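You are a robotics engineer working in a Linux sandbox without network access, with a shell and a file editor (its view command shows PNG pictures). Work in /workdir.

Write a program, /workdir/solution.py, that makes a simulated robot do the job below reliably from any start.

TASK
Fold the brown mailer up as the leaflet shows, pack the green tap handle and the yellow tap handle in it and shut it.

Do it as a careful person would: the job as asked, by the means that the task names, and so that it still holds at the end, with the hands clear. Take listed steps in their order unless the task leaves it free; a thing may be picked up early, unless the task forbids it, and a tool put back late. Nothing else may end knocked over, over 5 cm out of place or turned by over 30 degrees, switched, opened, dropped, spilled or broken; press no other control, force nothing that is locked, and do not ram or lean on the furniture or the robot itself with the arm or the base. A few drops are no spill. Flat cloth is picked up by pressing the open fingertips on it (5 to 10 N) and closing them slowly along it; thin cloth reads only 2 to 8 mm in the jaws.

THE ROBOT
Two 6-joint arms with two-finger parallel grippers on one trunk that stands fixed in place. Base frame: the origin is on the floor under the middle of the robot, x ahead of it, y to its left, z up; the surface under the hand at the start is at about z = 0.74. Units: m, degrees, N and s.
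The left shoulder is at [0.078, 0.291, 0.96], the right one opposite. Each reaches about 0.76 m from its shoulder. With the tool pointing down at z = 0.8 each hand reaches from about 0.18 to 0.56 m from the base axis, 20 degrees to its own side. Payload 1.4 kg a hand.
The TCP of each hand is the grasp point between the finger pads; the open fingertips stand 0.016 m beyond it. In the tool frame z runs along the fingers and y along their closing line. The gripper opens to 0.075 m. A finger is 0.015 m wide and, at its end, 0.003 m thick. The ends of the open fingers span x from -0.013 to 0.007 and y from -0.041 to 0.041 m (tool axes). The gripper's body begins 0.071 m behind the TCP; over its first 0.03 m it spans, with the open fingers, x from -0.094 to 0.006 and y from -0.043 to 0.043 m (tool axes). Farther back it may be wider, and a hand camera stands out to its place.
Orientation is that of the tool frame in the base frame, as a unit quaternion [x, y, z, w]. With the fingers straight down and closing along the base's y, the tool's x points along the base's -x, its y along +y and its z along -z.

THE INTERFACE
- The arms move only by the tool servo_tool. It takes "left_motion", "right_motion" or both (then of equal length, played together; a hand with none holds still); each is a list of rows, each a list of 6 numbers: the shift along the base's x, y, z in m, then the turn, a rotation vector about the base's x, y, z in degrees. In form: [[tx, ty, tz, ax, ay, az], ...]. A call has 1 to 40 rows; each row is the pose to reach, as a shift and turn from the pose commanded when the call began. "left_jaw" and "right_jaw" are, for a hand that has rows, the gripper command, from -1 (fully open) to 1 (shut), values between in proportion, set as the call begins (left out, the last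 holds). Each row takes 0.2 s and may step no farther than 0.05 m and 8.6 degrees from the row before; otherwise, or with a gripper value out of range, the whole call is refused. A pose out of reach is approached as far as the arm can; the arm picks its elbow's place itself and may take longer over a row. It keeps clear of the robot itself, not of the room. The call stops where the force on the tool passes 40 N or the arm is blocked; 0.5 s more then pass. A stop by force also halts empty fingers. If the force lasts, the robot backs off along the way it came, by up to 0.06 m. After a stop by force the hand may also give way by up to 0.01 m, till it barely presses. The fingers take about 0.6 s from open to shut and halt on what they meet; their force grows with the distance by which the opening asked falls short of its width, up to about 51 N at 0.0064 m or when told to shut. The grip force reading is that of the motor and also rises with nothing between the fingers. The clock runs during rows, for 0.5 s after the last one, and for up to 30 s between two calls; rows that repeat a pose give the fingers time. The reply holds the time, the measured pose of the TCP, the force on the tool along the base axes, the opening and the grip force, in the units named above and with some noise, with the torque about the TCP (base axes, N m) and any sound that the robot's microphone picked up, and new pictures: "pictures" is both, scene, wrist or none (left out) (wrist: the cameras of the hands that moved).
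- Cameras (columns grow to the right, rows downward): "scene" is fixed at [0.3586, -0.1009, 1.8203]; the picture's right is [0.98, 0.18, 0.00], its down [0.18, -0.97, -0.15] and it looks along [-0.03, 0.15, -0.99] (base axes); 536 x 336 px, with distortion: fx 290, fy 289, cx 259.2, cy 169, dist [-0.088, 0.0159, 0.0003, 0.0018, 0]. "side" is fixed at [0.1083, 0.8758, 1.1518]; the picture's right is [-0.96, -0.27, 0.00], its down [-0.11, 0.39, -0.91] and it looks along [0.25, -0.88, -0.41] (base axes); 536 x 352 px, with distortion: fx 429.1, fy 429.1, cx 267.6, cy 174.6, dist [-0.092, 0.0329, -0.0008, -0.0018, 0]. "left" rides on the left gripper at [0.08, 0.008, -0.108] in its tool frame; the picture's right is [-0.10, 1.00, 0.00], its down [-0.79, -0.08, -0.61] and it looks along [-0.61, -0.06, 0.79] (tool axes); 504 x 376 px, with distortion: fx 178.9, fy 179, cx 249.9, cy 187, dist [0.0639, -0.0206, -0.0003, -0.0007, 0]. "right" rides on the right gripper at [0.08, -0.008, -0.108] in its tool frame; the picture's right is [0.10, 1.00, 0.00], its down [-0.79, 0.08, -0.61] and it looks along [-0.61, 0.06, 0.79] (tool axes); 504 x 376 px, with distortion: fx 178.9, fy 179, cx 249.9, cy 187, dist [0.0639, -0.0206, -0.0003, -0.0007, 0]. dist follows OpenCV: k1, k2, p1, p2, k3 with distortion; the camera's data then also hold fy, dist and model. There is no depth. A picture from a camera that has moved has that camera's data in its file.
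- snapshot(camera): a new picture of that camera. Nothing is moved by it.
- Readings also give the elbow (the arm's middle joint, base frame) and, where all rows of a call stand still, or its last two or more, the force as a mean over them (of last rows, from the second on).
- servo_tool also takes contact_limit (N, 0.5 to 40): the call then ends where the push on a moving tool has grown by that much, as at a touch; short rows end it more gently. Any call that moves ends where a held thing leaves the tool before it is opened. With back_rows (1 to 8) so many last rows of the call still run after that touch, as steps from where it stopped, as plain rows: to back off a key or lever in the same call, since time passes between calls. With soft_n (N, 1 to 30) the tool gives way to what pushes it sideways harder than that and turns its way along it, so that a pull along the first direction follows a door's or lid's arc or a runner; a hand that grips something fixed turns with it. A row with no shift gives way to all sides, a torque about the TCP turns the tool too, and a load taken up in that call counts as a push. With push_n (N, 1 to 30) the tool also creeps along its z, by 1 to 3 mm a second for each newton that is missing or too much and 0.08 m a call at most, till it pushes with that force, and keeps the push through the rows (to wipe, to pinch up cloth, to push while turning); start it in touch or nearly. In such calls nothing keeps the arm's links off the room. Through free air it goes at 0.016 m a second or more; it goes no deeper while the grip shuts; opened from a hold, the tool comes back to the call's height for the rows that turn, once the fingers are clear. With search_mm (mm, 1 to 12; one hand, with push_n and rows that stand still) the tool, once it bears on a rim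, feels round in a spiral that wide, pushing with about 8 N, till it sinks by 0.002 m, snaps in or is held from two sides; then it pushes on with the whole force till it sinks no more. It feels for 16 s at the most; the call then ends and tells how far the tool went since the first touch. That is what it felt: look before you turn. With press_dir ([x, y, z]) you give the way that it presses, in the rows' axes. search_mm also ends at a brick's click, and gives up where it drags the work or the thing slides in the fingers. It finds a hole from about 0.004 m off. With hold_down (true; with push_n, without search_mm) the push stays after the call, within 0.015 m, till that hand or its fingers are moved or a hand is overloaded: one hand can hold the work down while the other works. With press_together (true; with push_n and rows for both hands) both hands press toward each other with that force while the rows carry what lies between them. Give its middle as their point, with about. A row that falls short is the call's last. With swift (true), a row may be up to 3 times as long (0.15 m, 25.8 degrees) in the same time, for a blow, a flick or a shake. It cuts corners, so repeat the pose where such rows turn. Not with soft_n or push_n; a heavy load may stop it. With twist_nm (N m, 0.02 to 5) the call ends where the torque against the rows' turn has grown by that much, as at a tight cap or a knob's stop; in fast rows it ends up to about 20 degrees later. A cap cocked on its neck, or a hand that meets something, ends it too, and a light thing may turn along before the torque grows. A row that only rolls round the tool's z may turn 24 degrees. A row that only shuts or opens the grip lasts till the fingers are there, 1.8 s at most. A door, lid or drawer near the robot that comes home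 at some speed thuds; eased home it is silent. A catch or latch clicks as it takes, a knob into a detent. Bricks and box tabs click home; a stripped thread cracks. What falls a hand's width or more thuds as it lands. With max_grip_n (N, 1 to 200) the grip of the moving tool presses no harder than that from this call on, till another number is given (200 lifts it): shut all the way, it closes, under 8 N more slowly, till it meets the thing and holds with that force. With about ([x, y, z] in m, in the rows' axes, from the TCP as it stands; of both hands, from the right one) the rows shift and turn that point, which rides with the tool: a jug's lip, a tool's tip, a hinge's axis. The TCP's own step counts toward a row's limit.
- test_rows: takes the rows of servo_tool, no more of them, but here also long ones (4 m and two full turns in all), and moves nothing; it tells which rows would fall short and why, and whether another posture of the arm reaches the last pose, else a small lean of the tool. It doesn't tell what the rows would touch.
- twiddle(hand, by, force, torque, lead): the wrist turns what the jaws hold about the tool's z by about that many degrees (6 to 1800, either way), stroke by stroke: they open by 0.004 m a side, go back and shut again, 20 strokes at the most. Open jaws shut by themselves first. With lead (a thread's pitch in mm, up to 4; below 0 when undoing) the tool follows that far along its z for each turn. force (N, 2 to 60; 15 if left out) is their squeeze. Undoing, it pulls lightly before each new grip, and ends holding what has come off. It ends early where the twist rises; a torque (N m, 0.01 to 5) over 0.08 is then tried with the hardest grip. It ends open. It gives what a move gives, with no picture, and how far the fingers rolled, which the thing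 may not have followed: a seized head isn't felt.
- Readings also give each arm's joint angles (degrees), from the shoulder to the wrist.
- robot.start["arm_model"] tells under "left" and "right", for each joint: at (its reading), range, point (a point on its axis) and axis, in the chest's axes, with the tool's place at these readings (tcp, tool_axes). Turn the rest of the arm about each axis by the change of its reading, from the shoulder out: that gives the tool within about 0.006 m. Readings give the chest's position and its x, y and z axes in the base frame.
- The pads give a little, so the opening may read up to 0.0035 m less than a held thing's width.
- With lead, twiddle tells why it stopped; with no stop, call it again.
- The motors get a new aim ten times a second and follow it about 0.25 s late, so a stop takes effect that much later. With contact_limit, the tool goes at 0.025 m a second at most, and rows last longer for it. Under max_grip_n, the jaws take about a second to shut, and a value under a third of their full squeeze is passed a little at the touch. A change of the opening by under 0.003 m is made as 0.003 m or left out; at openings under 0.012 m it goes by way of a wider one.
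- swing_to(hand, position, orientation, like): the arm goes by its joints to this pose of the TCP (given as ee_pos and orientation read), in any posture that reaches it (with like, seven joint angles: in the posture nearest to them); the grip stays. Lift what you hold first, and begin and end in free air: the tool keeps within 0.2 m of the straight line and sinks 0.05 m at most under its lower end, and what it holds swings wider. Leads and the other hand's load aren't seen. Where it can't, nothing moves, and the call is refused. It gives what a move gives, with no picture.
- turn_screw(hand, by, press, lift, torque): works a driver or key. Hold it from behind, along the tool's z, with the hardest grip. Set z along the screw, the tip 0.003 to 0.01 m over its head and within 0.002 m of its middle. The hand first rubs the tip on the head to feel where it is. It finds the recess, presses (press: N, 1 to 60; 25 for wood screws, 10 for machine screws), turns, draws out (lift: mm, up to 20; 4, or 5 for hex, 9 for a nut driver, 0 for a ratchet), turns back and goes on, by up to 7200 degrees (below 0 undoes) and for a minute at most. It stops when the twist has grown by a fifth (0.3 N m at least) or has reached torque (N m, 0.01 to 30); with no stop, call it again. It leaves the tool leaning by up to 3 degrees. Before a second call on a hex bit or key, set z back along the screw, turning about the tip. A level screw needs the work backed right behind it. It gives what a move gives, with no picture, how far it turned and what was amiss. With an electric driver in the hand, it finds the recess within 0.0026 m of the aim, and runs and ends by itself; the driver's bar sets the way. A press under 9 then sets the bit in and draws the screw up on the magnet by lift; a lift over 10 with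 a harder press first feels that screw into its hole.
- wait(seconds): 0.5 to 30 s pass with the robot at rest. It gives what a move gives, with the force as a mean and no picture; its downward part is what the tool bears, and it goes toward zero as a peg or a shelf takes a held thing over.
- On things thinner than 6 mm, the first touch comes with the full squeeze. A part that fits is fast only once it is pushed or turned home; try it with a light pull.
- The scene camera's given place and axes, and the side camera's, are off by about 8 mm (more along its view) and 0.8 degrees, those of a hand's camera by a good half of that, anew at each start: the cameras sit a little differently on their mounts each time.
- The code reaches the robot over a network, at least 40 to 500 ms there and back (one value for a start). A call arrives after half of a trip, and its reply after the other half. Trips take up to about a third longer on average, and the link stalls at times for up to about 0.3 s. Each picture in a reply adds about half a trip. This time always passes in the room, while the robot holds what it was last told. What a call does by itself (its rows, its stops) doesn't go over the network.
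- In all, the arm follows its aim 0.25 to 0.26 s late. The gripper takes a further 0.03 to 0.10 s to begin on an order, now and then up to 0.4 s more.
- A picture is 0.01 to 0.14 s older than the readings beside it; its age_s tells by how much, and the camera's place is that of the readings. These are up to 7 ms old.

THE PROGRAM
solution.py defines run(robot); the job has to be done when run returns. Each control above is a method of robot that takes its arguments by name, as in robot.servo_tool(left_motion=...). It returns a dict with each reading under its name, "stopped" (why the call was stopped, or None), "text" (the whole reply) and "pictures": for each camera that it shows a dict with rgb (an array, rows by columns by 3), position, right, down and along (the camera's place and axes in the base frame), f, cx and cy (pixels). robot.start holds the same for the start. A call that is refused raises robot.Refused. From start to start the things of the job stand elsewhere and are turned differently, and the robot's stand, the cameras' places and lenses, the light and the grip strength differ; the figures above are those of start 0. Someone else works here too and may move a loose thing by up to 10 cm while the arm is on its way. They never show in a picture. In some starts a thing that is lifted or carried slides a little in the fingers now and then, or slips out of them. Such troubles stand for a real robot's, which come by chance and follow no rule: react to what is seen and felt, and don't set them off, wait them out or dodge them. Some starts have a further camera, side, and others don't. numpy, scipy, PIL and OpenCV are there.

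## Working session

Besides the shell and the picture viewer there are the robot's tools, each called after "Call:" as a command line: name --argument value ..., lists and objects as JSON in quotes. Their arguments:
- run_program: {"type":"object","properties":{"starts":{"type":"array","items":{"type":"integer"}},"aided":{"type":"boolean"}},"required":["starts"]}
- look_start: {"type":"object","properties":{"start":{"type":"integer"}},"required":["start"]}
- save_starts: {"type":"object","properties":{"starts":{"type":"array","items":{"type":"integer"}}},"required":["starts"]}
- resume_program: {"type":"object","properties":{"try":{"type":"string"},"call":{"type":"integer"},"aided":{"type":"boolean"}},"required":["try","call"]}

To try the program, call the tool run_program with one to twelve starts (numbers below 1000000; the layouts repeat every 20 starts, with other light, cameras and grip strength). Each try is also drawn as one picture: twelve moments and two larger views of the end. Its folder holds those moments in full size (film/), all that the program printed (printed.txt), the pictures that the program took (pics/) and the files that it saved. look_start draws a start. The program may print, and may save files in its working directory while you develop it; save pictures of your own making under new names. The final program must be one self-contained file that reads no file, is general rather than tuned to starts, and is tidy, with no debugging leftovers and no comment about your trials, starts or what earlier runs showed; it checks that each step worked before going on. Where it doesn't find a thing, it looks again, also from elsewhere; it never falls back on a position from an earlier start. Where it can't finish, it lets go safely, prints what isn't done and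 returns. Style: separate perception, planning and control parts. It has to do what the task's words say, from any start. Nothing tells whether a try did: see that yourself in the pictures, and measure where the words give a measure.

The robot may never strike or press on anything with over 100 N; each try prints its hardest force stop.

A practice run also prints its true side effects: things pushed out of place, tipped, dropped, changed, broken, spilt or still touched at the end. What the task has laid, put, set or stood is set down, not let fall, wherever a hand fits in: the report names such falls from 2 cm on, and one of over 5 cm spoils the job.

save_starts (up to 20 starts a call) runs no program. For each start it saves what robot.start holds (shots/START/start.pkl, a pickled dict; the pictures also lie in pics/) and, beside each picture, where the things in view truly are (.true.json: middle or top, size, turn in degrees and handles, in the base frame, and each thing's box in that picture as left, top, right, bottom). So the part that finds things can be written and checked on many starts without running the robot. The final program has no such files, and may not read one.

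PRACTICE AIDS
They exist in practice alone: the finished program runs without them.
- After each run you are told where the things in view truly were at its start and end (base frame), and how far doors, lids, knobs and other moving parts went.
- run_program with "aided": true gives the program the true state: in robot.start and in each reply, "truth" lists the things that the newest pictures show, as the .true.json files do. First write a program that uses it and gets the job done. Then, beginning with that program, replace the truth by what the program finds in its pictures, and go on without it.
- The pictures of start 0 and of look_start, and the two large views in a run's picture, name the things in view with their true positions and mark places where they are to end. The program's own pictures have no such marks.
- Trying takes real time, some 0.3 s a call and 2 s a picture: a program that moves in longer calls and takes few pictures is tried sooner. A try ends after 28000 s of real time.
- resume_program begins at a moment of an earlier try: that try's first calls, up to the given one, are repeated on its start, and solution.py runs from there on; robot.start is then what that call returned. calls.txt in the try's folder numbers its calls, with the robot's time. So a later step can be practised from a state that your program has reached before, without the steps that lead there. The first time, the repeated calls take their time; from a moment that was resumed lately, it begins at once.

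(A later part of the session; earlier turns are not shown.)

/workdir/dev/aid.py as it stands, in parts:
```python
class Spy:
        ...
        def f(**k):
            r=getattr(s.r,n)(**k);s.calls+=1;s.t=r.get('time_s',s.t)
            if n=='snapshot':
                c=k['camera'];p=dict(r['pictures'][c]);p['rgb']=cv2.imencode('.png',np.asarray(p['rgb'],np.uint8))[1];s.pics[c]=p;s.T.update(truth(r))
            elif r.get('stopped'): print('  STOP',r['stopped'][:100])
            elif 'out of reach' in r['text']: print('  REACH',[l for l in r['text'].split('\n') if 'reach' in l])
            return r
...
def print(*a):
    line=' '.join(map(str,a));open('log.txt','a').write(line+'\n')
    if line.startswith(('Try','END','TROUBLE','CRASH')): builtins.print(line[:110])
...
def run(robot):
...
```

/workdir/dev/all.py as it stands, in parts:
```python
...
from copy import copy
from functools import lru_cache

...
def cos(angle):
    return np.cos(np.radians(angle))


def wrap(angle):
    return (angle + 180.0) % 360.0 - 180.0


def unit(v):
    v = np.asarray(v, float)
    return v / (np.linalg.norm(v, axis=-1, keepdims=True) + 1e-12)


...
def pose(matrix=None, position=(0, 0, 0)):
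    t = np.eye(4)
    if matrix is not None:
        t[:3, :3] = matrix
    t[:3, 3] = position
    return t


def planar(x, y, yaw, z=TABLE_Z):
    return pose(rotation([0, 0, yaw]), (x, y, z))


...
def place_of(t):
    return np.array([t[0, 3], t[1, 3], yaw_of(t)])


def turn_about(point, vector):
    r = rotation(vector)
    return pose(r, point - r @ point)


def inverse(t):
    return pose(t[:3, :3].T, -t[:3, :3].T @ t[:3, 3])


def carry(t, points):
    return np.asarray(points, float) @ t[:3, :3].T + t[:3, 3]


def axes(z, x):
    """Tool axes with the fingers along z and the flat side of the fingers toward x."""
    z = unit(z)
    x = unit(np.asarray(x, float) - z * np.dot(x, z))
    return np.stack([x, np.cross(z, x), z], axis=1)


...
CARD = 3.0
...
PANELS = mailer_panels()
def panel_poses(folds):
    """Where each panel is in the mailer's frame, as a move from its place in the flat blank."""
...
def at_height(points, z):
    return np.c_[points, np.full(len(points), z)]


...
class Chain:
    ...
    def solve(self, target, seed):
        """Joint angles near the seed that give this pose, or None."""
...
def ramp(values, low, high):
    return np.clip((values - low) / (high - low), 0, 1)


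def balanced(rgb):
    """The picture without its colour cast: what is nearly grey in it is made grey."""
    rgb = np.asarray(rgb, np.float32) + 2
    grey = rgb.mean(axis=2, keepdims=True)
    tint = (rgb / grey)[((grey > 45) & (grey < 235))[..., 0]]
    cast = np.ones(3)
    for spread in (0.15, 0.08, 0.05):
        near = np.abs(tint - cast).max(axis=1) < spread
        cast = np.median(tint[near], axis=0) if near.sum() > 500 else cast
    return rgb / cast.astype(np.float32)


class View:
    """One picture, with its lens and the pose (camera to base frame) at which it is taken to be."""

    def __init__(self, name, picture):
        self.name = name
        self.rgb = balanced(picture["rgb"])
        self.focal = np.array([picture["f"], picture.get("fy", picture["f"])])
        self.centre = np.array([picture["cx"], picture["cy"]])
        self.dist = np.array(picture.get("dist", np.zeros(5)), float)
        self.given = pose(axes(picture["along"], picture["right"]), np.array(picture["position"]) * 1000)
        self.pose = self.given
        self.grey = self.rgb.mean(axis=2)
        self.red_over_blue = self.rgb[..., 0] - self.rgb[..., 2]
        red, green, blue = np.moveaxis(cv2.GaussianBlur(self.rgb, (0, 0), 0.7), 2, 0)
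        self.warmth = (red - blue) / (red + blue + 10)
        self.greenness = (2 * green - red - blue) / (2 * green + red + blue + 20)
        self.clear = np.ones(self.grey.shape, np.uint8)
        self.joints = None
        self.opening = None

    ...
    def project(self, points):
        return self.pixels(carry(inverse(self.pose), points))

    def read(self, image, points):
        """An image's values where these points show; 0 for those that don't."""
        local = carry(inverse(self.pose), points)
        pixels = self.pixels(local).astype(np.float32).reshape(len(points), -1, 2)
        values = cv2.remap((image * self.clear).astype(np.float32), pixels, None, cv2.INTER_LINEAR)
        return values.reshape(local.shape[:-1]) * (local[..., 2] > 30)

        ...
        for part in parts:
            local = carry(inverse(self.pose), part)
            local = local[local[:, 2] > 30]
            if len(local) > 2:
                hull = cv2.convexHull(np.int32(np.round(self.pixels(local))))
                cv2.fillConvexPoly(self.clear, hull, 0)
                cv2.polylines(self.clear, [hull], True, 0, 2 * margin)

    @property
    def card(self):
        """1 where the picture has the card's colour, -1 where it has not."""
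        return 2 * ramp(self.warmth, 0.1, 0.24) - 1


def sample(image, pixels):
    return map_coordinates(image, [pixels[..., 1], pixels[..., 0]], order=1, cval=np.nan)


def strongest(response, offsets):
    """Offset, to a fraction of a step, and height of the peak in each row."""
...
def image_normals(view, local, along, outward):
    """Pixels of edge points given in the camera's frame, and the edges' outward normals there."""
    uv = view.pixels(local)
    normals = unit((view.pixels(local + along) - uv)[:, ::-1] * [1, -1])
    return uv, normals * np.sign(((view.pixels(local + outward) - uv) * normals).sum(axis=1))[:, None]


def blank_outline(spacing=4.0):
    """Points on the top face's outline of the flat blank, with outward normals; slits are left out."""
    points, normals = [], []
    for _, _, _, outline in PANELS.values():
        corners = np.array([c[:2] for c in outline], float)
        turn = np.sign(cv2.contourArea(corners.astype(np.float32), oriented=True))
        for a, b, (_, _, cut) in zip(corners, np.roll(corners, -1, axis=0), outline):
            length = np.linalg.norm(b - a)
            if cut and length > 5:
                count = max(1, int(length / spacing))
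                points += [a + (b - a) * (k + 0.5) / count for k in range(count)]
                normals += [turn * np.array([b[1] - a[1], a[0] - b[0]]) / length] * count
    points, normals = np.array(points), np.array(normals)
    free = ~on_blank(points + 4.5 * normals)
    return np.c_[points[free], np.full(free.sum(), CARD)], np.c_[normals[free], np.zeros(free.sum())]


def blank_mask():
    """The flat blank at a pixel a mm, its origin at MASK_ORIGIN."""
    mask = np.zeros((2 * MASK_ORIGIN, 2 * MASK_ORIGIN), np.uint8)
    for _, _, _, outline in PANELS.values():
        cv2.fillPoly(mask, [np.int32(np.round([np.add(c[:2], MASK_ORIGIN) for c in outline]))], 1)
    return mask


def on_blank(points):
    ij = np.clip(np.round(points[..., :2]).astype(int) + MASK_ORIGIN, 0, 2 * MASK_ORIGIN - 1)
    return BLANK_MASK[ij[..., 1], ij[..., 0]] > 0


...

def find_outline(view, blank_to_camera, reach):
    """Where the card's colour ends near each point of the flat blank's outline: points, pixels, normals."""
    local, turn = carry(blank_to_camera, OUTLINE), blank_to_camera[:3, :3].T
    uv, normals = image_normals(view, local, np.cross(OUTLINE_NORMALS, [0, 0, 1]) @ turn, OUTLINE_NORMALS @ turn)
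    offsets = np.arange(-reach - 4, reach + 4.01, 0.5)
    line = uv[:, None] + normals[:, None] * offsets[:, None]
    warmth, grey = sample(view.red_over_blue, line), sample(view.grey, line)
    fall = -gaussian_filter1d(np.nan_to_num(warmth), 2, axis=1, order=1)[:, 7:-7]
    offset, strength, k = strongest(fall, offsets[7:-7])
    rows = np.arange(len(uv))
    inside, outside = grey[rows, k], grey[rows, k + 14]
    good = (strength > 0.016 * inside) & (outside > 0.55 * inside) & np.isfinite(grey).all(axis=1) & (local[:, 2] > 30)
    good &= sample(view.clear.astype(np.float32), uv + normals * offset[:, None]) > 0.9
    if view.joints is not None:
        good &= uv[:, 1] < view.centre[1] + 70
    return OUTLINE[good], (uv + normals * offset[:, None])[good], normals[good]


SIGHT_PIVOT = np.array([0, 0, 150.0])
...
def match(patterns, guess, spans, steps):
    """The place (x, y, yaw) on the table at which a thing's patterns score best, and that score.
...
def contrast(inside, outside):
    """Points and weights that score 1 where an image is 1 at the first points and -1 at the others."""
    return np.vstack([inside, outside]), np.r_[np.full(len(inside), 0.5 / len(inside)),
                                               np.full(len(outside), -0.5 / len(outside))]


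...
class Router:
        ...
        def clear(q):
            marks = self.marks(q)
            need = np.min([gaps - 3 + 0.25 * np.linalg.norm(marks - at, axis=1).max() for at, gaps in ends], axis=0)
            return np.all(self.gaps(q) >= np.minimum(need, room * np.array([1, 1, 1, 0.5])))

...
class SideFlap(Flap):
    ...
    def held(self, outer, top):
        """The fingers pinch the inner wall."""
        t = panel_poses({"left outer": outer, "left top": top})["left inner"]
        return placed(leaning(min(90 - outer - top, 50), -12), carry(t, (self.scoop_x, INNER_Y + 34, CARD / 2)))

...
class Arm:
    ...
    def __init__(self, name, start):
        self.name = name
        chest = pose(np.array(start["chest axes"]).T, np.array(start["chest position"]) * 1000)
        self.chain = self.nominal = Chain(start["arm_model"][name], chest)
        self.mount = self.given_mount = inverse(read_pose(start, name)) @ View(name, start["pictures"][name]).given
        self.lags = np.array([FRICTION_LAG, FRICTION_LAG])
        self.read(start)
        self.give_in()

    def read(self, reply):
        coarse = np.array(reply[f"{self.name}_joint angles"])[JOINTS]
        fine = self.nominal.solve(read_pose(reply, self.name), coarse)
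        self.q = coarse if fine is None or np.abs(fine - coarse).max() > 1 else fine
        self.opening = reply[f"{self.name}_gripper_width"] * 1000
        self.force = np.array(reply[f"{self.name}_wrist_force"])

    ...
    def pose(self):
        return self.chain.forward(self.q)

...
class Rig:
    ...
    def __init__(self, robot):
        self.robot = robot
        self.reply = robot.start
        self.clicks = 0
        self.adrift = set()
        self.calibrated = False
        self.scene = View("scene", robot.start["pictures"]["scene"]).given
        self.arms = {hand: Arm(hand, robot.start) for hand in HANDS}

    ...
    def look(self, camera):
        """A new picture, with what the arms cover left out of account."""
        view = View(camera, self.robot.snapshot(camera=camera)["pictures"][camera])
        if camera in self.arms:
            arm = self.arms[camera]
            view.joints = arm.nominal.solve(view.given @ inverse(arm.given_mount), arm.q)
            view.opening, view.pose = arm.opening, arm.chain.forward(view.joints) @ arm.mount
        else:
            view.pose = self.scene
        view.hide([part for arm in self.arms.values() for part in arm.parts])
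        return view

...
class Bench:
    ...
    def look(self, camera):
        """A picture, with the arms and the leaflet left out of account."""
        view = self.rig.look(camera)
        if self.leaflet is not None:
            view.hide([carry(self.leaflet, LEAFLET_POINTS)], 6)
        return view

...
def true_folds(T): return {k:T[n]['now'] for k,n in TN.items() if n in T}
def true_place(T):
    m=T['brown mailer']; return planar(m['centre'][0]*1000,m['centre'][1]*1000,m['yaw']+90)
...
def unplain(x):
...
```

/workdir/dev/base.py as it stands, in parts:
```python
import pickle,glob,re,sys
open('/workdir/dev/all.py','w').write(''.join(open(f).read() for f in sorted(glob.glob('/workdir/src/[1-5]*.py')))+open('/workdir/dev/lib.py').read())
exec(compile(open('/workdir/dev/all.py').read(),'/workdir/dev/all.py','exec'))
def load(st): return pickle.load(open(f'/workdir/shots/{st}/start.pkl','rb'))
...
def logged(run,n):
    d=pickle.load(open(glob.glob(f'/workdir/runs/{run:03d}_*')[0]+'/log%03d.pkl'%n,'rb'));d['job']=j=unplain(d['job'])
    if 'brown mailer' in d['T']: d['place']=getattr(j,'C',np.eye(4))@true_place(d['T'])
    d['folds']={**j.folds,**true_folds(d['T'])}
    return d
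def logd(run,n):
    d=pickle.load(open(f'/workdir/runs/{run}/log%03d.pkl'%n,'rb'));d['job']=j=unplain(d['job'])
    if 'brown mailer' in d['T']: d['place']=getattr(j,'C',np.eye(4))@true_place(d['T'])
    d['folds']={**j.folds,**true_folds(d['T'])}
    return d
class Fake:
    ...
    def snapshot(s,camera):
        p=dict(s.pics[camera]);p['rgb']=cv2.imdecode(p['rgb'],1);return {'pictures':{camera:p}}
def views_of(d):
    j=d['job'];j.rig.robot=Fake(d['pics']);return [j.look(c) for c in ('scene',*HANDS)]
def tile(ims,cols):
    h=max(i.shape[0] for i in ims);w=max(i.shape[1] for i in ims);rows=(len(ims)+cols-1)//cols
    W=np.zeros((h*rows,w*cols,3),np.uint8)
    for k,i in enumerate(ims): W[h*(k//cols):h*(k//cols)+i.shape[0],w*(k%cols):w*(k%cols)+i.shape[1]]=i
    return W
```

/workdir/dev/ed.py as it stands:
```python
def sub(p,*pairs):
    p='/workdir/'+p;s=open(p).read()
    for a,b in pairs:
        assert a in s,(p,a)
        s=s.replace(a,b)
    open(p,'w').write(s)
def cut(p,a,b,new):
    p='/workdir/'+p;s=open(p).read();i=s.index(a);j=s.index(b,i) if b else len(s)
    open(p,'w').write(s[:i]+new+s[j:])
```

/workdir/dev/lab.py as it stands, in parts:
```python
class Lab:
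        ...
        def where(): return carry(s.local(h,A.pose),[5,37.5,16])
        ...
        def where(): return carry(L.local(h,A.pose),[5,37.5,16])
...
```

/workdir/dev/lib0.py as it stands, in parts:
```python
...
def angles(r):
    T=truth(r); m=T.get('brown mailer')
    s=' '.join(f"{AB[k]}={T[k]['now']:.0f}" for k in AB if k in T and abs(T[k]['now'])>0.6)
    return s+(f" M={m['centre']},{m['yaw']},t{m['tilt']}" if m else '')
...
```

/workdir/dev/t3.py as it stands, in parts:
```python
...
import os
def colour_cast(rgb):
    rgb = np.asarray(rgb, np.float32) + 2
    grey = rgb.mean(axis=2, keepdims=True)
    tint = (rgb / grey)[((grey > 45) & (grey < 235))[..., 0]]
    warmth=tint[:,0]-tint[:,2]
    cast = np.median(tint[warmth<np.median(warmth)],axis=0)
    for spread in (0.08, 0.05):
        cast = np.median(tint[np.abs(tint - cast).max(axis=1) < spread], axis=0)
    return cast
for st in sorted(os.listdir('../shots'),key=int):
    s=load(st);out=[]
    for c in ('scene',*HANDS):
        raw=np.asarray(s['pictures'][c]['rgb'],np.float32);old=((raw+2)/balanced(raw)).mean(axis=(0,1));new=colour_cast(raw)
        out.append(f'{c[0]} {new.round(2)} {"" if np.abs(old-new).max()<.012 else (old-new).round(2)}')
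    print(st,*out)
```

```bash
cd /workdir/dev; cp -r ../src ../src_bak_0030; python3 - <<'EOF'
from ed import *
cut('src/30_perception.py','def balanced(rgb):','class View:','''def colour_cast(rgb):
    """The tint of what is grey in a picture that shows more of the table than of the card."""
    rgb = np.asarray(rgb, np.float32) + 2
    grey = rgb.mean(axis=2, keepdims=True)
    tint = (rgb / grey)[((grey > 45) & (grey < 235))[..., 0]]
    warmth = tint[:, 0] - tint[:, 2]
    cast = np.median(tint[warmth <= np.median(warmth)], axis=0)
    for spread in (0.08, 0.05):
        cast = np.median(tint[np.abs(tint - cast).max(axis=1) < spread], axis=0)
    return cast


def camera_pose(picture):
    return pose(axes(picture["along"], picture["right"]), np.array(picture["position"]) * 1000)


''')
sub('src/30_perception.py',('def __init__(self, name, picture):','def __init__(self, name, picture, cast):'),
('self.rgb = balanced(picture["rgb"])','self.rgb = (np.asarray(picture["rgb"], np.float32) + 2) / cast'),
('''        self.given = pose(axes(picture["along"], picture["right"]), np.array(picture["position"]) * 1000)
        self.pose = self.given
''','''        self.pose = self.given = camera_pose(picture)
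'''))
sub('src/50_control.py',('View(name, start["pictures"][name]).given','camera_pose(start["pictures"][name])'),
('''        self.scene = View("scene", robot.start["pictures"]["scene"]).given
''','''        self.scene = camera_pose(robot.start["pictures"]["scene"])
        self.casts = {camera: colour_cast(picture["rgb"]) for camera, picture in robot.start["pictures"].items()}
'''),
('View(camera, self.robot.snapshot(camera=camera)["pictures"][camera])','View(camera, self.robot.snapshot(camera=camera)["pictures"][camera], self.casts[camera])'))
sub('dev/base.py',("""d['job']=j=unplain(d['job'])
    if 'brown mailer' in d['T']: d['place']=getattr(j,'C',np.eye(4))@true_place(d['T'])
    d['folds']={**j.folds,**true_folds(d['T'])}
    return d
class Fake""","""d['job']=j=unplain(d['job'])
    if not hasattr(j.rig,'casts'): j.rig.casts=casts_of(int(run.split('start')[1]))
    if 'brown mailer' in d['T']: d['place']=getattr(j,'C',np.eye(4))@true_place(d['T'])
    d['folds']={**j.folds,**true_folds(d['T'])}
    return d
@lru_cache
def casts_of(st): return {c:colour_cast(p['rgb']) for c,p in load(st)['pictures'].items()}
class Fake"""),("[j.look(c) for c","[j.rig.look(c) for c"),
("open('/workdir/dev/all.py','w').write(''.join(open(f).read() for f in sorted(glob.glob('/workdir/src/[1-5]*.py')))+open('/workdir/dev/lib.py').read())\nexec(compile(open('/workdir/dev/all.py').read(),'/workdir/dev/all.py','exec'))",
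 "for f_ in sorted(glob.glob('/workdir/src/[1-5]*.py'))+['/workdir/dev/lib.py']: exec(compile(open(f_).read(),f_,'exec'))"))
EOF
cat > ../src/37_tracking.py <<'EOF'
NAMES = list(PANELS)


def descends(name, ancestor):
    return name is not None and (name == ancestor or descends(PANELS[name][0], ancestor))


def panel_edges(spacing=5.0):
    """Points along the outlines of all panels in the flat blank: their panels' numbers, places and directions."""
    rows = []
    for number, (_, _, _, outline) in enumerate(PANELS.values()):
        corners = np.array([c[:2] for c in outline], np.float32)
        corners = corners[::int(np.sign(cv2.contourArea(corners, oriented=True)))]
        for a, b in zip(corners, np.roll(corners, -1, axis=0)):
            count = int(np.linalg.norm(b - a) / spacing)
            rows += [(number, *(a + (b - a) * (k + 0.5) / count), *unit(b - a)) for k in range(count)]
    rows = np.array(rows)
    return rows[:, 0].astype(int), at_height(rows[:, 1:3], CARD / 2), at_height(rows[:, 3:], 0.0)


RIDES = np.array([[descends(name, ancestor) for ancestor in NAMES] for name in NAMES])
EDGE_PANELS, EDGE_POINTS, EDGE_WAYS = panel_edges()


def first_hits(poses, rays):
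    """The panel that each ray from a camera meets first (-1 for none), and after how many of its lengths."""
    origins = -np.einsum("kji,kj->ki", poses[:, :3, :3], poses[:, :3, 3])[:, None]
    ways = rays @ poses[:, :3, :3]
    lengths = (CARD / 2 - origins[..., 2]) / (ways[..., 2] + 1e-9)
    met = panel_at(origins + lengths[..., None] * ways) == np.arange(len(poses))[:, None]
    lengths = np.where(met & (lengths > 0), lengths, np.inf)
    return np.where(np.isfinite(lengths.min(axis=0)), lengths.argmin(axis=0), -1), lengths.min(axis=0)


class Sketch:
    """The edges of some of the mailer's panels as they should show in a view."""

    def __init__(self, view, place, folds, shown):
        self.view = view
        poses = inverse(view.pose) @ place @ np.array(list(panel_poses(folds).values()))
        chosen = shown[EDGE_PANELS]
        panels = EDGE_PANELS[chosen]
        turns = poses[panels, :3, :3]
        points = np.einsum("nij,nj->ni", turns, EDGE_POINTS[chosen]) + poses[panels, :3, 3]
        ways = np.einsum("nij,nj->ni", turns, EDGE_WAYS[chosen])
        facing = -np.sign((points * turns[:, :, 2]).sum(axis=1, keepdims=True))
        points += facing * turns[:, :, 2] * CARD / 2
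        across = facing * np.cross(unit(points), ways)
        outward, distances = unit(across), np.linalg.norm(points, axis=1)
        cover, lengths = first_hits(poses, points)
        beyond, _ = first_hits(poses, points + outward * (2 + 1.5 * distances / view.focal[0])[:, None])
        alike = np.abs((poses[beyond, :3, 2] * turns[:, :, 2]).sum(axis=1)) > cos(15)
        pixels = view.pixels(points)
        keep = ((points[:, 2] > 0.5 * distances) & (np.linalg.norm(across, axis=1) > 0.3)
                & ((cover == panels) | (lengths > 1 - 4 / distances)) & ((beyond < 0) | ~alike)
                & (sample(view.clear.astype(np.float32), pixels) > 0.9))
        self.panels, self.points, self.outward = panels[keep], points[keep], outward[keep]
        self.pixels, self.normals = image_normals(view, self.points, ways[keep], self.outward)
        self.outermost = beyond[keep] < 0
        self.scale = np.abs(((view.pixels(self.points + self.outward) - self.pixels) * self.normals).sum(axis=1))

    def sharpness(self, offsets):
        """How clearly the picture has an edge so many pixels beside each point."""
        line = self.pixels[:, None] + self.normals[:, None] * offsets[..., None]
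        slopes = cv2.remap(self.view.slopes, line.astype(np.float32), None, cv2.INTER_LINEAR)
        colour, shade = np.moveaxis((slopes.reshape(*line.shape, 2) * self.normals[:, None, None]).sum(axis=3), 2, 0)
        return np.where(self.outermost[:, None], -colour / 0.05, np.abs(shade) / 0.06)
EOF
python3 - <<'EOF'
from ed import *
cut('src/30_perception.py','def blank_mask():','def find_outline','''def panel_map():
    """The panels' numbers in the flat blank at a pixel a mm, its origin at MAP_ORIGIN; -1 off the blank."""
    numbers = np.full((2 * MAP_ORIGIN, 2 * MAP_ORIGIN), -1, np.int16)
    for number, (_, _, _, outline) in enumerate(PANELS.values()):
        cv2.fillPoly(numbers, [np.int32(np.round([np.add(c[:2], MAP_ORIGIN) for c in outline]))], number)
    return numbers


def panel_at(points):
    ij = np.clip(points[..., :2] + MAP_ORIGIN + 0.5, 0, 2 * MAP_ORIGIN - 1).astype(int)
    return PANEL_MAP[ij[..., 1], ij[..., 0]]


MAP_ORIGIN = 320
PANEL_MAP = panel_map()
OUTLINE, OUTLINE_NORMALS = blank_outline()


''')
sub('src/30_perception.py',('free = ~on_blank(points + 4.5 * normals)','free = panel_at(points + 4.5 * normals) < 0'),
('''    @property
    def card(self):''','''    @cached_property
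    def slopes(self):
        """The gradients of the card's colour and of the grey, as shares of the brightness thereabouts."""
        bright = cv2.GaussianBlur(self.grey, (0, 0), 1.5) + 15
        return np.dstack([np.gradient(cv2.GaussianBlur(image, (0, 0), 0.7), axis=axis) / bright
                          for image in (self.red_over_blue, self.grey) for axis in (1, 0)])

    @property
    def card(self):'''))
sub('src/10_geometry.py',('from functools import lru_cache','from functools import cached_property, lru_cache'))
EOF
cat > t4.py <<'EOF'
from base import *
import time
ALL=np.ones(len(NAMES),bool)
def draw(v,place,folds,scale=2,crop=None):
    s=Sketch(v,place,folds,ALL);im=cv2.resize(np.uint8(np.clip(v.rgb[...,::-1]*1.2,0,255)*(0.8+0.2*v.clear[...,None])),None,fx=scale,fy=scale,interpolation=cv2.INTER_CUBIC)
    for p,n,o in zip(s.pixels,s.normals,s.outermost):
        a=(p+.5)*scale-.5;cv2.line(im,tuple(np.int32(np.round(a))),tuple(np.int32(np.round(a+n*3))),(255,255,0) if o else (255,0,255))
    return im
def sheet3(v,place,folds):
    if v.name=='scene':
        c=v.project(place[:3,3]).astype(int)*4;im=draw(v,place,folds,4)
        return im[max(c[1]-280,0):c[1]+200,max(c[0]-330,0):c[0]+330]
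    return draw(v,place,folds,2)[:480,170:830]
if __name__=='__main__':
    ims=[]
    for n in map(int,sys.argv[2].split(',')):
        d=logd(sys.argv[1],n)
        for v in views_of(d):
            t=time.time();Sketch(v,d['place'],d['folds'],ALL);print(time.time()-t,len(EDGE_PANELS));ims.append(sheet3(v,d['place'],d['folds']))
    cv2.imwrite('/workdir/v/s.png',tile(ims,3))
EOF
python3 t4.py 077_start7 26,36,55
```

```text
0.0021636486053466797 1079
0.0023767948150634766 1079
0.0022249221801757812 1079
0.0021898746490478516 1079
0.0025343894958496094 1079
0.002321004867553711 1079
0.002283811569213867 1079
0.002476215362548828 1079
0.002407550811767578 1079
```

View /workdir/v/s.png

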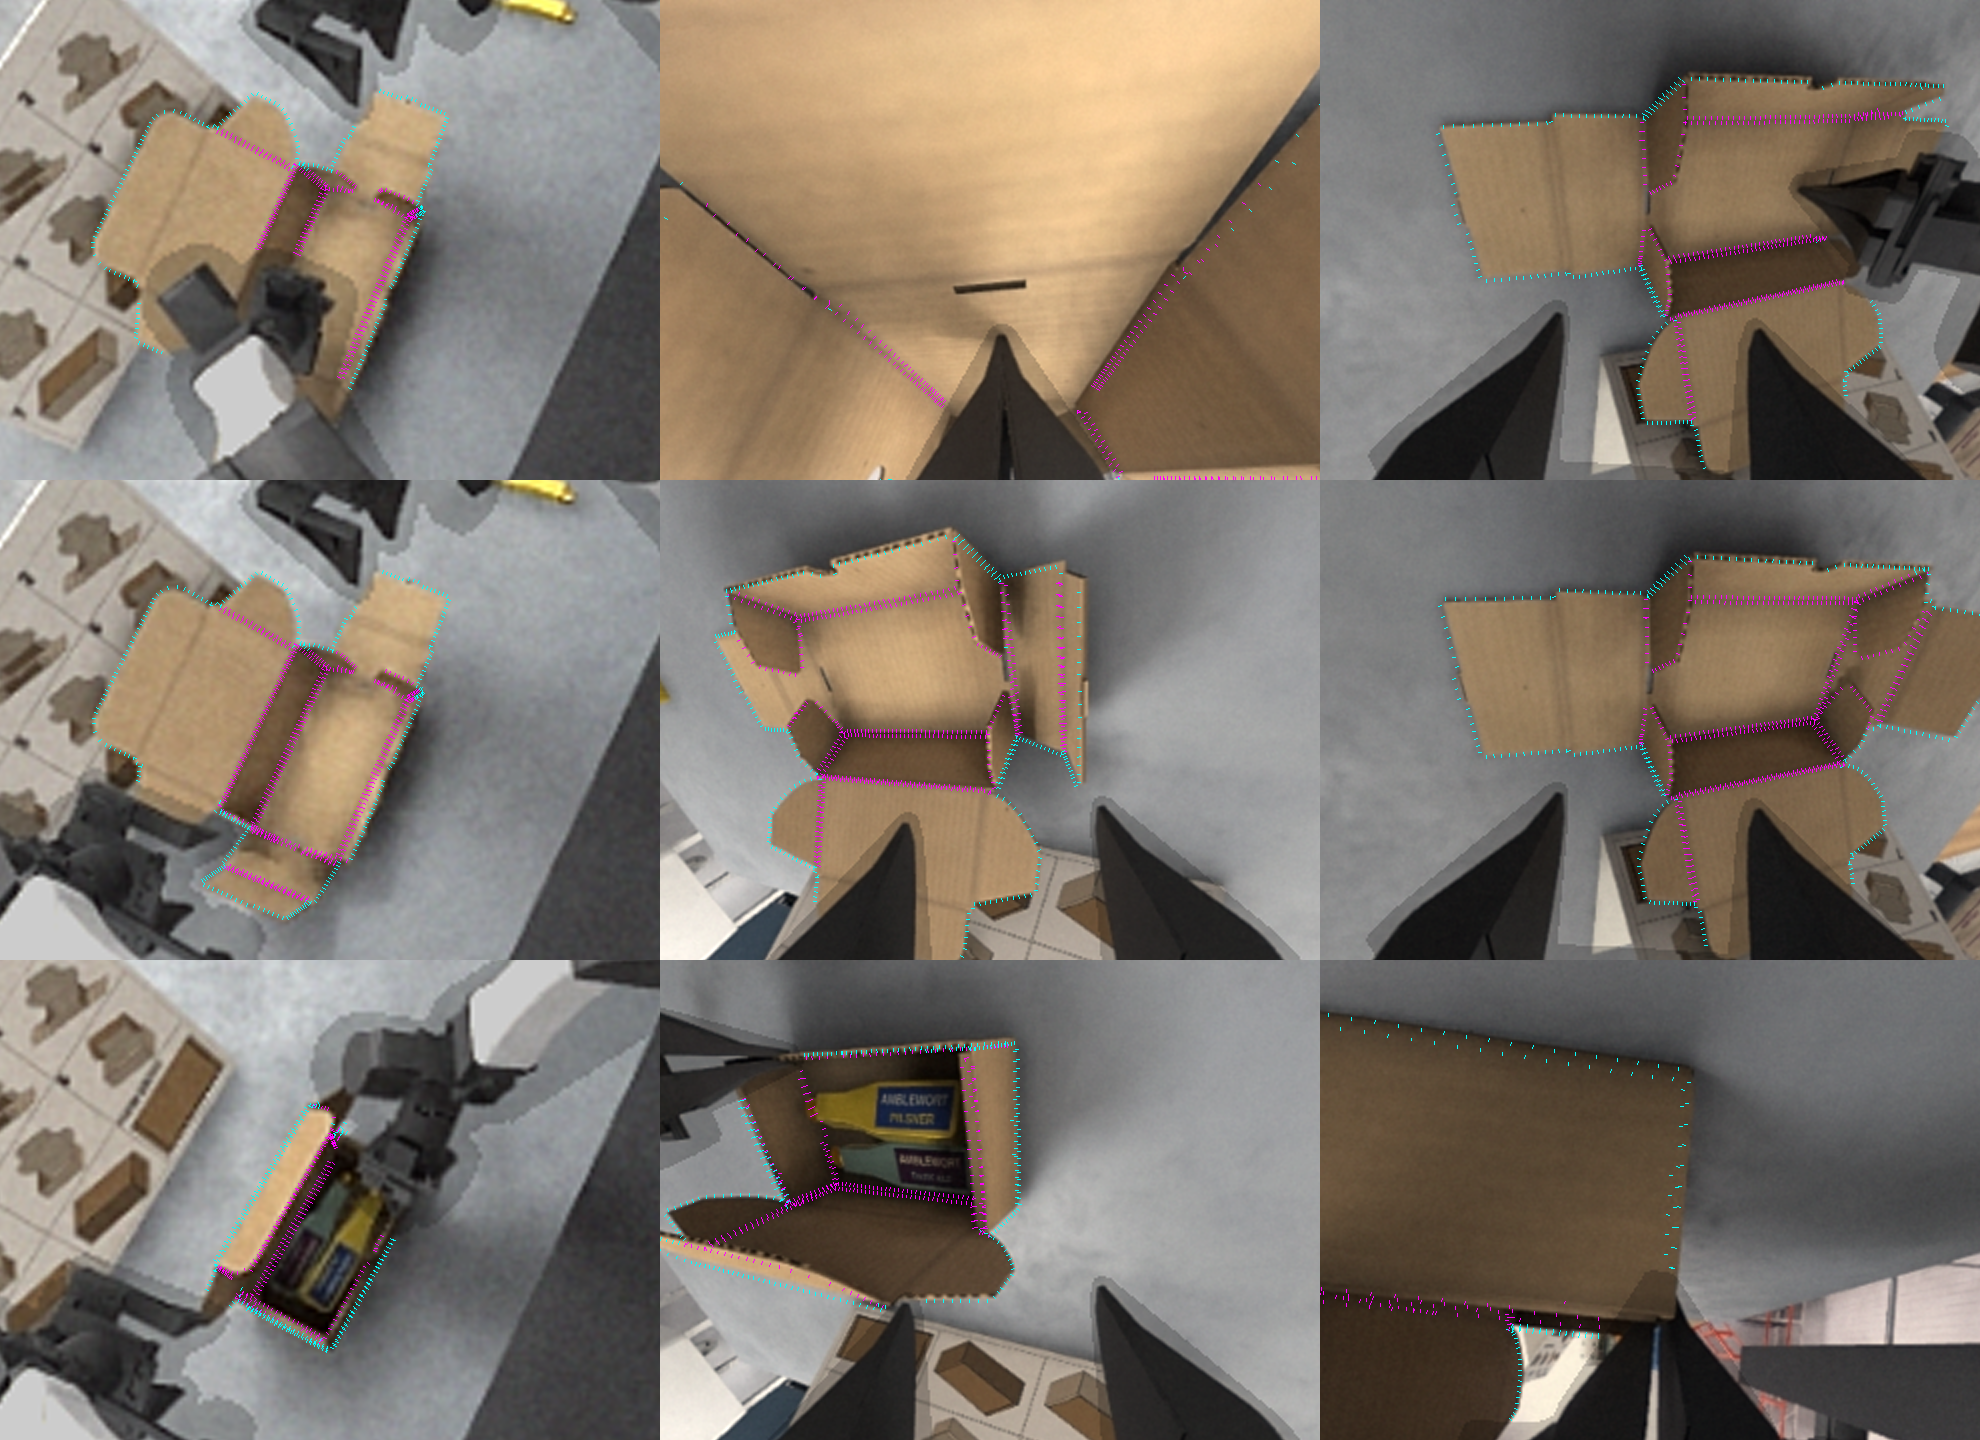

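```bash
cd /workdir/dev; python3 - <<'EOF'
from ed import *
sub('src/37_tracking.py',('''        facing = -np.sign((points * turns[:, :, 2]).sum(axis=1, keepdims=True))
        points += facing * turns[:, :, 2] * CARD / 2
        across = facing * np.cross(unit(points), ways)
        outward, distances = unit(across), np.linalg.norm(points, axis=1)
''','''        across = np.cross(unit(points), ways) * np.sign((points * turns[:, :, 2]).sum(axis=1, keepdims=True))
        outward, distances = -unit(across), np.linalg.norm(points, axis=1)
        points += turns[:, :, 2] * CARD / 2 * np.clip(4 * (outward * turns[:, :, 2]).sum(axis=1, keepdims=True), -1, 1)
'''),('''def __init__(self, view, place, folds, shown):
        self.view = view
        poses = inverse(view.pose) @ place @ np.array(list(panel_poses(folds).values()))
''','''def __init__(self, view, mailer, folds, shown):
        self.view = view
        self.poses = poses = mailer @ np.array(list(panel_poses(folds).values()))
'''))
open('/workdir/src/37_tracking.py','a').write('''
    def score(self):
        """Above 0 as far as the picture has these edges, below 0 as far as it has not."""
        if not len(self.points):
            return 0.0
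        sharpness = self.sharpness(np.maximum(self.scale, 0.7)[:, None] * [-1, 0, 1]).max(axis=1)
        return (np.clip(sharpness, 0, 1) - 0.5) @ (np.minimum(self.scale, 0.7) * np.where(self.outermost, 1, 0.6))

    def offsets(self, reach):
        """How many mm outside of each point the picture's edge is, and the weight of that."""
        steps = np.linspace(-1, 1, 21)
        span = np.maximum(reach * self.scale, 1.5)
        share, height, k = strongest(self.sharpness(span[:, None] * steps) * (1 - 0.4 * steps ** 2), steps)
        weight = ramp(height, 0.3, 0.9) * (np.abs(share) < 0.85) * np.where(self.outermost, 1, 0.4)
        return share * span / self.scale, weight / (1.5 ** 2 + (0.8 / self.scale) ** 2)


CREASES = [(np.array([*point, CARD / 2]), np.array([*axis, 0.0])) for _, point, axis, _ in list(PANELS.values())[1:]]
ALL_PANELS = np.ones(len(NAMES), bool)
SIGHT_NOISE = np.array([0.6, 0.6, 0.6, 1.2, 1.2, 1.2])


def twist(point, axis):
    """The turn and the shift that a degree about an axis through this point makes."""
    return np.radians(np.r_[axis, np.cross(point, axis)])


class Tracker:
    """Fits the mailer's place and folds to some views of it, and allows for small errors of the hands' cameras."""

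    def __init__(self, views, place, folds):
        self.views = views
        self.prior = np.r_[place_of(place), [folds[name] for name in NAMES[1:]], np.zeros(6 * len(views))]
        self.x = self.prior.copy()
        self.spread = np.r_[30, 30, 10, [4.0] * len(CREASES),
                            np.concatenate([SIGHT_NOISE * (0.1 if v.joints is None else 1) for v in views])]
        self.errors = np.arange(2 + len(NAMES), len(self.x)).reshape(-1, 6)

    @property
    def place(self):
        return planar(*self.x[:3])

    @property
    def folds(self):
        return dict(zip(NAMES[1:], self.x[3:]))

    def sketches(self, shown=ALL_PANELS):
        return [Sketch(view, pose(None, error[3:]) @ turn_about(SIGHT_PIVOT, error[:3]) @ inverse(view.pose) @ self.place,
                       self.folds, shown) for view, error in zip(self.views, self.x[self.errors])]

    def score(self, shown=ALL_PANELS):
        return sum(sketch.score() for sketch in self.sketches(shown))

    def jacobian(self, sketch, errors):
        """How far each edge point moves outward for a mm or a degree of each unknown."""
        mailer, turn = sketch.poses[0], inverse(sketch.view.pose)[:3, :3]
        twists = np.zeros((len(self.x), 6))
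        twists[:2, 3:], twists[2] = turn.T[:2], twist(mailer[:3, 3], turn[:, 2])
        twists[3:2 + len(NAMES)] = [twist(carry(t, point), t[:3, :3] @ axis)
                                    for t, (point, axis) in zip(sketch.poses[1:], CREASES)]
        twists[errors] = np.vstack([[twist(SIGHT_PIVOT, axis) for axis in np.eye(3)], np.eye(6)[3:]])
        jacobian = np.c_[np.cross(sketch.points, sketch.outward), sketch.outward] @ twists.T
        jacobian[:, 2:2 + len(NAMES)] *= RIDES[sketch.panels]
        return jacobian

    def refine(self, reaches, shown=ALL_PANELS):
        """Draws the edges of these panels to the nearest ones in the pictures, within so many mm."""
        for reach in reaches:
            parts = [(self.jacobian(sketch, errors), *sketch.offsets(reach))
                     for sketch, errors in zip(self.sketches(shown), self.errors) if len(sketch.points)]
            if not parts:
                return
            jacobian, offsets, weights = map(np.concatenate, zip(*parts))
            step = np.zeros(len(self.x))
            for tolerance in (reach, reach / 2, reach / 3, reach / 3):
                trust = weights / (1 + ((offsets - jacobian @ step) / max(tolerance, 1.5)) ** 2) / 3
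                self.information = jacobian.T * trust @ jacobian + np.diag(self.spread ** -2.0)
                step = np.linalg.solve(self.information,
                                       jacobian.T * trust @ offsets + (self.prior - self.x) / self.spread ** 2)
            self.x += step

    def seek(self, shown, spans):
        """Looks for the card's colour within the mailer's outline at places round about."""
        patterns = []
        for sketch in self.sketches(shown):
            points, outward = sketch.points[sketch.outermost][::3], sketch.outward[sketch.outermost][::3]
            if len(points) > 5:
                inside, outside = (carry(inverse(sketch.poses[0]), points + way * outward) for way in (-9, 9))
                points, weights = contrast(inside, outside)
                patterns.append((sketch.view, sketch.view.card, points, weights * len(inside)))
        self.x[:3] = match(patterns, self.x[:3], spans, (12, 12, 5))[0]

    def scan(self, name, angles, shown):
        """Sets a fold to the angle at which the pictures have the most of the edges that turn with it."""
        k, scores = NAMES.index(name), []
        for self.x[2 + k] in angles:
            scores.append(self.score(shown & RIDES[:, k]) - 0.5 * ((self.x[2 + k] - self.prior[2 + k]) / 30) ** 2)
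        self.x[2 + k] = angles[np.argmax(scores)]
        self.spread[2 + k] = 30.0
        self.curves[name] = np.array(scores)


FOLD_RANGES = {"front": (-3, 104), "back": (-3, 104), "lid": (-75, 98), "tuck": (-15, 120), "ear": (-20, 110),
               "wing": (-15, 130), "outer": (-3, 98), "top": (-6, 102), "inner": (-9, 112)}


def track(views, place, folds, doubtful):
    tracker = Tracker(views, place, folds)
    tracker.curves = {}
    doubt = np.isin(NAMES, doubtful)
    sure = ALL_PANELS if doubt.sum() > 8 else ~RIDES[:, doubt].any(axis=1)
    tracker.seek(ALL_PANELS, (110, 110, 30))
    tracker.refine((10, 6, 4), sure)
    for name in filter(doubtful.__contains__, NAMES):
        tracker.scan(name, np.arange(*FOLD_RANGES[name.split()[-1]], 2.5), ALL_PANELS)
    tracker.refine((6, 4, 3))
    return tracker
''')
EOF
sed -i 's/s=Sketch(v,place,folds,ALL)/s=Sketch(v,inverse(v.pose)@place,folds,ALL)/' t4.py
cat > t5.py <<'EOF'
from base import *
import time,os
def one(run,n):
    d=logd(run,n)
    if d['kind']!='survey' or 'place' not in d: return
    j=d['job'];V=views_of(d);t=time.time();T=track(V,j.place,j.folds,d['changed']);t=time.time()-t
    F=true_folds(d['T']);e=place_of(T.place)-place_of(d['place']);e[2]=wrap(e[2])
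    return dict(run=run,n=n,by=d['by'],e=e,F=F,est=T.folds,changed=d['changed'],t=t,sd=np.sqrt(np.diag(np.linalg.inv(T.information))),prior=j.folds,place=T.place,score=T.score())
def show(r,lim=4):
    print(r['run'][4:],r['n'],r['by'],r['e'].round(1).tolist(),f"{r['t']:.1f}s sc{r['score']:.0f}",' '.join(f"{AB[k]}{'*'*(k in r['changed'])}={r['est'][k]:.0f}/{r['F'][k]:.0f}" if k in r['F'] else f"{AB[k]}*={r['est'][k]:.0f}/?" for k in r['est'] if (k in r['changed'] and len(r['changed'])<8) or (k in r['F'] and abs(r['est'][k]-r['F'][k])>lim)))
def logs(run): return [int(f[-7:-4]) for f in sorted(glob.glob(f'/workdir/runs/{run}/log*.pkl'))]
if __name__=='__main__':
    run=sys.argv[1]
    for n in (map(int,sys.argv[2].split(',')) if sys.argv[2:] else logs(run)):
        r=one(run,n)
        if r: show(r)
EOF
python3 t5.py 077_start7
```

```text
start7 8 slide [-0.8, -0.2, 0.6] 0.3s sc148 
start7 9 slide [-0.5, 0.1, 0.0] 0.3s sc157 
start7 10 slide [-1.6, -0.2, 0.5] 0.3s sc165 
start7 11 slide [-0.9, 0.4, 0.2] 0.3s sc160 
start7 12 crease_walls [-1.7, -0.6, 0.4] 0.2s sc142 
start7 13 crease_walls [-1.2, -0.5, 0.3] 0.3s sc139 Rw*=24/23
start7 14 crease_walls [-0.4, -0.0, 0.3] 0.3s sc134 Rw*=36/40
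start7 15 crease_walls [-1.4, 0.1, 0.3] 0.3s sc162 F*=31/?
start7 16 crease_walls [-0.4, 1.2, 0.3] 0.2s sc111 
start7 17 crease_walls [-0.6, 1.1, -0.1] 0.6s sc170 B*=24/25 lid*=2/0 Rw*=26/24
start7 18 raise_back_wall [-1.4, 0.3, 0.9] 0.6s sc285 B*=78/? lid*=-34/-35 Lbe=-3/-10
start7 19 slide [-0.8, 0.4, 0.5] 0.3s sc272 
start7 20 slide [-1.5, 1.1, 0.2] 0.3s sc278 
start7 21 slide [-1.4, 0.3, 0.5] 0.3s sc300 
start7 22 raise_front_wall [-1.5, 2.0, 0.5] 0.2s sc161 
start7 23 raise_front_wall [-1.2, 1.2, 0.8] 0.4s sc290 F*=77/?
start7 24 fold_ears [-2.0, 1.7, 1.0] 0.2s sc201 
start7 25 fold_ears [-1.8, 1.4, 1.0] 0.4s sc196 F*=68/67 Rfe*=85/85
start7 26 fold_ears [-2.4, 1.5, 0.1] 0.4s sc209 B*=65/66 Rbe*=83/84
start7 27 fold_ears [-2.2, 0.7, -0.3] 0.2s sc181 
start7 28 fold_ears [-2.0, 0.6, 0.5] 0.4s sc196 F*=73/73 Lfe*=37/36
start7 30 take_stock [-1.1, 0.2, 0.7] 1.9s sc316 
start7 31 fold_ears [-1.7, -0.1, 0.5] 0.2s sc193 
start7 32 fold_ears [-1.7, 0.0, 0.4] 0.4s sc199 F*=68/68 Lfe*=83/84
start7 33 fold_ears [-2.0, 0.9, -0.2] 0.4s sc194 B*=66/66 Lbe*=85/84
start7 34 raise_side [-2.2, 0.7, 0.1] 0.4s sc204 Lt*=26/? Li*=4/4
start7 35 raise_side [-2.2, 0.6, 0.0] 0.4s sc198 Lo*=37/? Lt*=26/27
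start7 36 roll_first_side [-0.9, 1.1, 0.2] 0.3s sc344 
start7 37 roll_first_side [-0.5, 0.7, 0.6] 0.5s sc279 F*=92/93 B*=73/73
start7 39 take_stock [-0.4, 1.0, 0.4] 1.9s sc340 
start7 40 roll_first_side [-0.7, 1.0, 0.4] 0.3s sc340 
start7 41 roll_first_side [-1.5, 1.0, 0.2] 0.4s sc246 F*=90/89 B*=87/88 Rbe=85/90 Rw=14/18
start7 42 roll_second_side [-1.2, 1.8, 0.3] 0.2s sc258 Lt=86/82 Li=94/99
start7 43 raise_side [-0.3, 1.8, 0.8] 0.4s sc259 Rt*=25/? Ri*=2/1
start7 44 raise_side [-1.1, 2.7, 0.4] 0.4s sc266 Ro*=36/? Rt*=29/29
start7 45 pack_handles [-0.2, 0.3, 0.2] 0.2s sc340 Rw=14/18 Ri=92/98
start7 49 pack_handles [-0.7, 0.5, 0.1] 0.3s sc374 
start7 53 fold_tuck [-1.0, 1.7, -0.0] 0.3s sc380 
start7 54 fold_tuck [-1.5, 1.1, -0.1] 0.2s sc241 
start7 55 fold_tuck [-1.9, 1.1, 0.3] 0.5s sc230 B=85/91 lid*=6/-3 tuck*=47/52
start7 56 fold_wing [-1.6, 0.3, 0.1] 0.5s sc224 lid*=-9/-7 Lw*=93/96
start7 57 fold_wings [-1.1, 1.1, 0.2] 0.3s sc386 
start7 58 fold_wings [-1.8, 1.5, 1.0] 0.2s sc217 
start7 59 fold_wing [-2.0, 1.0, 0.8] 0.5s sc222 lid*=-7/-7 Rw*=94/95
start7 60 shut_lid [-1.4, 0.7, 0.3] 0.2s sc256 
start7 61 shut_lid [-1.8, 0.1, 0.7] 0.2s sc236 Lbe=85/89
start7 62 shut_lid [-1.1, -1.2, 0.7] 0.8s sc291 lid*=85/91 tuck*=91/88 Lw*=48/96 Rw*=117/95
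```

```bash
cd /workdir/dev; cat > t6.py <<'EOF'
import os;os.environ['OMP_NUM_THREADS']=os.environ['OPENBLAS_NUM_THREADS']='1'
from t5 import *
from multiprocessing import Pool
cv2.setNumThreads(1)
def f(a):
    try: return one(*a)
    except Exception as e: print(a,repr(e))
if __name__=='__main__':
    runs=[p.split('/')[-1] for pat in sys.argv[1].split(',') for p in sorted(glob.glob(f'/workdir/runs/{pat}'))]
    R=[r for r in Pool(2).map(f,[(run,n) for run in runs for n in logs(run)],chunksize=4) if r]
    pickle.dump(R,open('R.pkl','wb'));bad=0
    for run in runs:
        Q=[r for r in R if r['run']==run];E=np.array([r['e'] for r in Q]);m=np.median(E,axis=0);print(run,len(Q),'median',m,'mad',np.median(abs(E-m),axis=0)*1.48)
        for r in Q:
            hid=('inner','top','ear') if r['prior']['left outer']>80 else ()
            if np.abs((r['e']-m)*[1,1,2]).max()>3 or any(abs(r['est'][k]-a)>7 and k.split()[-1] not in hid and not(r['F'].get('lid',0)>80 and k!='lid') for k,a in r['F'].items()): show(r,6);bad+=1
    print('bad',bad,'of',len(R))
EOF
time python3 t6.py '077_*'
```

```text
077_start0 14 median [-1.43 -0.23 -0.72] mad [0.69 0.73 0.1 ]
077_start1 47 median [-1.34 -0.01  0.38] mad [0.53 0.77 0.34]
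start1 45 fold_tuck [-1.5, 0.3, 0.2] 0.6s sc284 lid*=6/-1 tuck*=46/50
077_start12 38 median [-1.27 -1.05 -0.14] mad [0.98 0.67 0.43]
start12 17 raise_back_wall [-1.9, -0.7, -0.0] 0.6s sc319 B*=80/? lid*=-36/-37 Lbe=-5/-12 Rbe=-4/-12
start12 27 fold_ears [-1.7, -0.5, -0.5] 0.4s sc251 F*=78/82 Rfe*=3/11
077_start14 54 median [-1.39 -0.01 -0.07] mad [0.89 0.5  0.36]
start14 15 raise_back_wall [-1.7, 0.0, -0.0] 0.6s sc294 B*=79/? lid*=-32/-33 Lbe=-2/-11
start14 47 fold_tuck [-1.6, 0.3, -0.3] 0.5s sc242 lid*=8/-1 tuck*=46/51
start14 62 shut_lid [-2.1, 1.1, 0.0] 0.8s sc254 lid*=23/21 tuck*=56/58 Lw*=78/95 Rw*=95/95 Ro=97/90
077_start16 57 median [-0.84  0.39 -0.  ] mad [0.98 0.62 0.38]
start16 49 fold_tuck [-1.5, 1.1, -0.7] 0.6s sc259 lid*=6/-3 tuck*=46/50
start16 65 shut_lid [-1.7, 0.6, -0.0] 0.9s sc297 lid*=52/52 tuck*=53/53 Lw*=80/96 Rw*=100/101
start16 67 take_stock [-0.2, 0.7, -0.0] 2.0s sc325 Lfe*=83/90 Lw*=86/96 Lt*=26/82 Li*=57/98 Rbe*=83/90 Rt*=46/83 Ri*=40/96
start16 70 shut_lid [-1.2, 0.6, 0.6] 0.8s sc261 lid*=53/53 tuck*=53/43 Lw*=82/96 Rw*=99/101
start16 72 take_stock [-0.6, 0.8, 0.6] 1.9s sc314 Lfe*=82/90 Lbe*=83/90 Lw*=85/96 Lt*=74/82 Li*=114/98 Rbe*=83/90 Rw*=93/101 Ri*=103/96
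start16 75 shut_lid [-0.4, 0.4, -0.3] 0.9s sc264 lid*=53/53 tuck*=54/42 Lw*=82/96 Rw*=99/101
077_start19 10 median [ 0.57  0.46 -0.62] mad [0.42 0.3  0.07]
077_start3 34 median [-1.45 -0.14 -0.03] mad [0.66 0.62 0.4 ]
start3 15 raise_back_wall [-1.3, 0.5, 0.3] 0.6s sc309 B*=81/? lid*=-32/-32 Lbe=-3/-12
077_start5 40 median [-1.03 -0.44 -0.39] mad [0.94 0.79 0.44]
start5 5 take_stock [0.2, -0.4, 0.0] 1.8s sc144 Lfe*=-8/-0 Rfe*=-7/-0
start5 49 take_stock [-0.4, -1.3, -0.7] 1.9s sc348 Lfe*=32/86 Lbe*=36/87
start5 53 take_stock [-0.7, -0.5, 0.2] 1.9s sc354 Lfe*=92/86 Lt*=15/42 Li*=95/68
077_start7 47 median [-1.42  0.72  0.35] mad [0.64 0.64 0.28]
start7 55 fold_tuck [-1.9, 1.1, 0.3] 0.5s sc230 B=85/91 lid*=6/-3 tuck*=47/52
077_start9 54 median [-1.    0.65 -0.13] mad [0.85 0.78 0.43]
start9 50 fold_tuck [-0.3, 1.2, -0.3] 0.5s sc243 lid*=5/-3 tuck*=47/51
bad 18 of 395
real	1m49.291s
user	3m14.610s
sys	0m21.192s
```

```bash
cd /workdir/dev; cat > t7.py <<'EOF'
from t5 import *
from collections import defaultdict
# mean signed edge offset per outline segment, at the fitted pose (flat blank), per view kind
acc=defaultdict(list);E=defaultdict(list)
for run in ('077_start7','077_start3','077_start12','077_start16','077_start1','077_start9','077_start14','077_start5'):
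  for n in logs(run):
    d=logd(run,n)
    if d['kind']!='survey' or 'place' not in d or d['by'] not in('slide','take_stock','pack_handles','roll_first_side'): continue
    j=d['job'];V=views_of(d);stage='flat' if j.folds['back']<5 else 'box' if j.folds['right outer']>80 else 'walls'
    for name,vs in(('scene',V[:1]),('left',V[1:2]),('right',V[2:])):
        T=Tracker(vs,d['place'],d['folds']);T.spread[T.errors]=.01;T.refine((6,4,3));E[stage,name].append(place_of(T.place)-place_of(d['place']))
for k,v in sorted(E.items()): v=np.array(v);print(k,len(v),np.median(v,axis=0),np.median(abs(v-np.median(v,axis=0)),axis=0)*1.48)
EOF
python3 t7.py
```

```text
('box', 'left') 23 [-1.65  0.13  0.17] [0.98 1.74 0.35]
('box', 'right') 23 [-0.4   0.46 -0.02] [0.96 0.61 0.4 ]
('box', 'scene') 23 [ 0.08  0.9  -0.11] [0.69 0.92 0.42]
('flat', 'left') 25 [-1.   -0.25  0.04] [0.61 0.73 0.5 ]
('flat', 'right') 25 [-1.32  0.45  0.13] [0.97 0.75 0.53]
('flat', 'scene') 25 [-0.    0.06 -0.02] [0.54 0.22 0.55]
('walls', 'left') 54 [-0.67 -0.46 -0.06] [1.46 1.24 0.49]
('walls', 'right') 54 [-1.18 -0.15  0.08] [1.23 1.39 0.49]
('walls', 'scene') 54 [-0.94  0.29 -0.07] [0.52 0.73 0.42]
```

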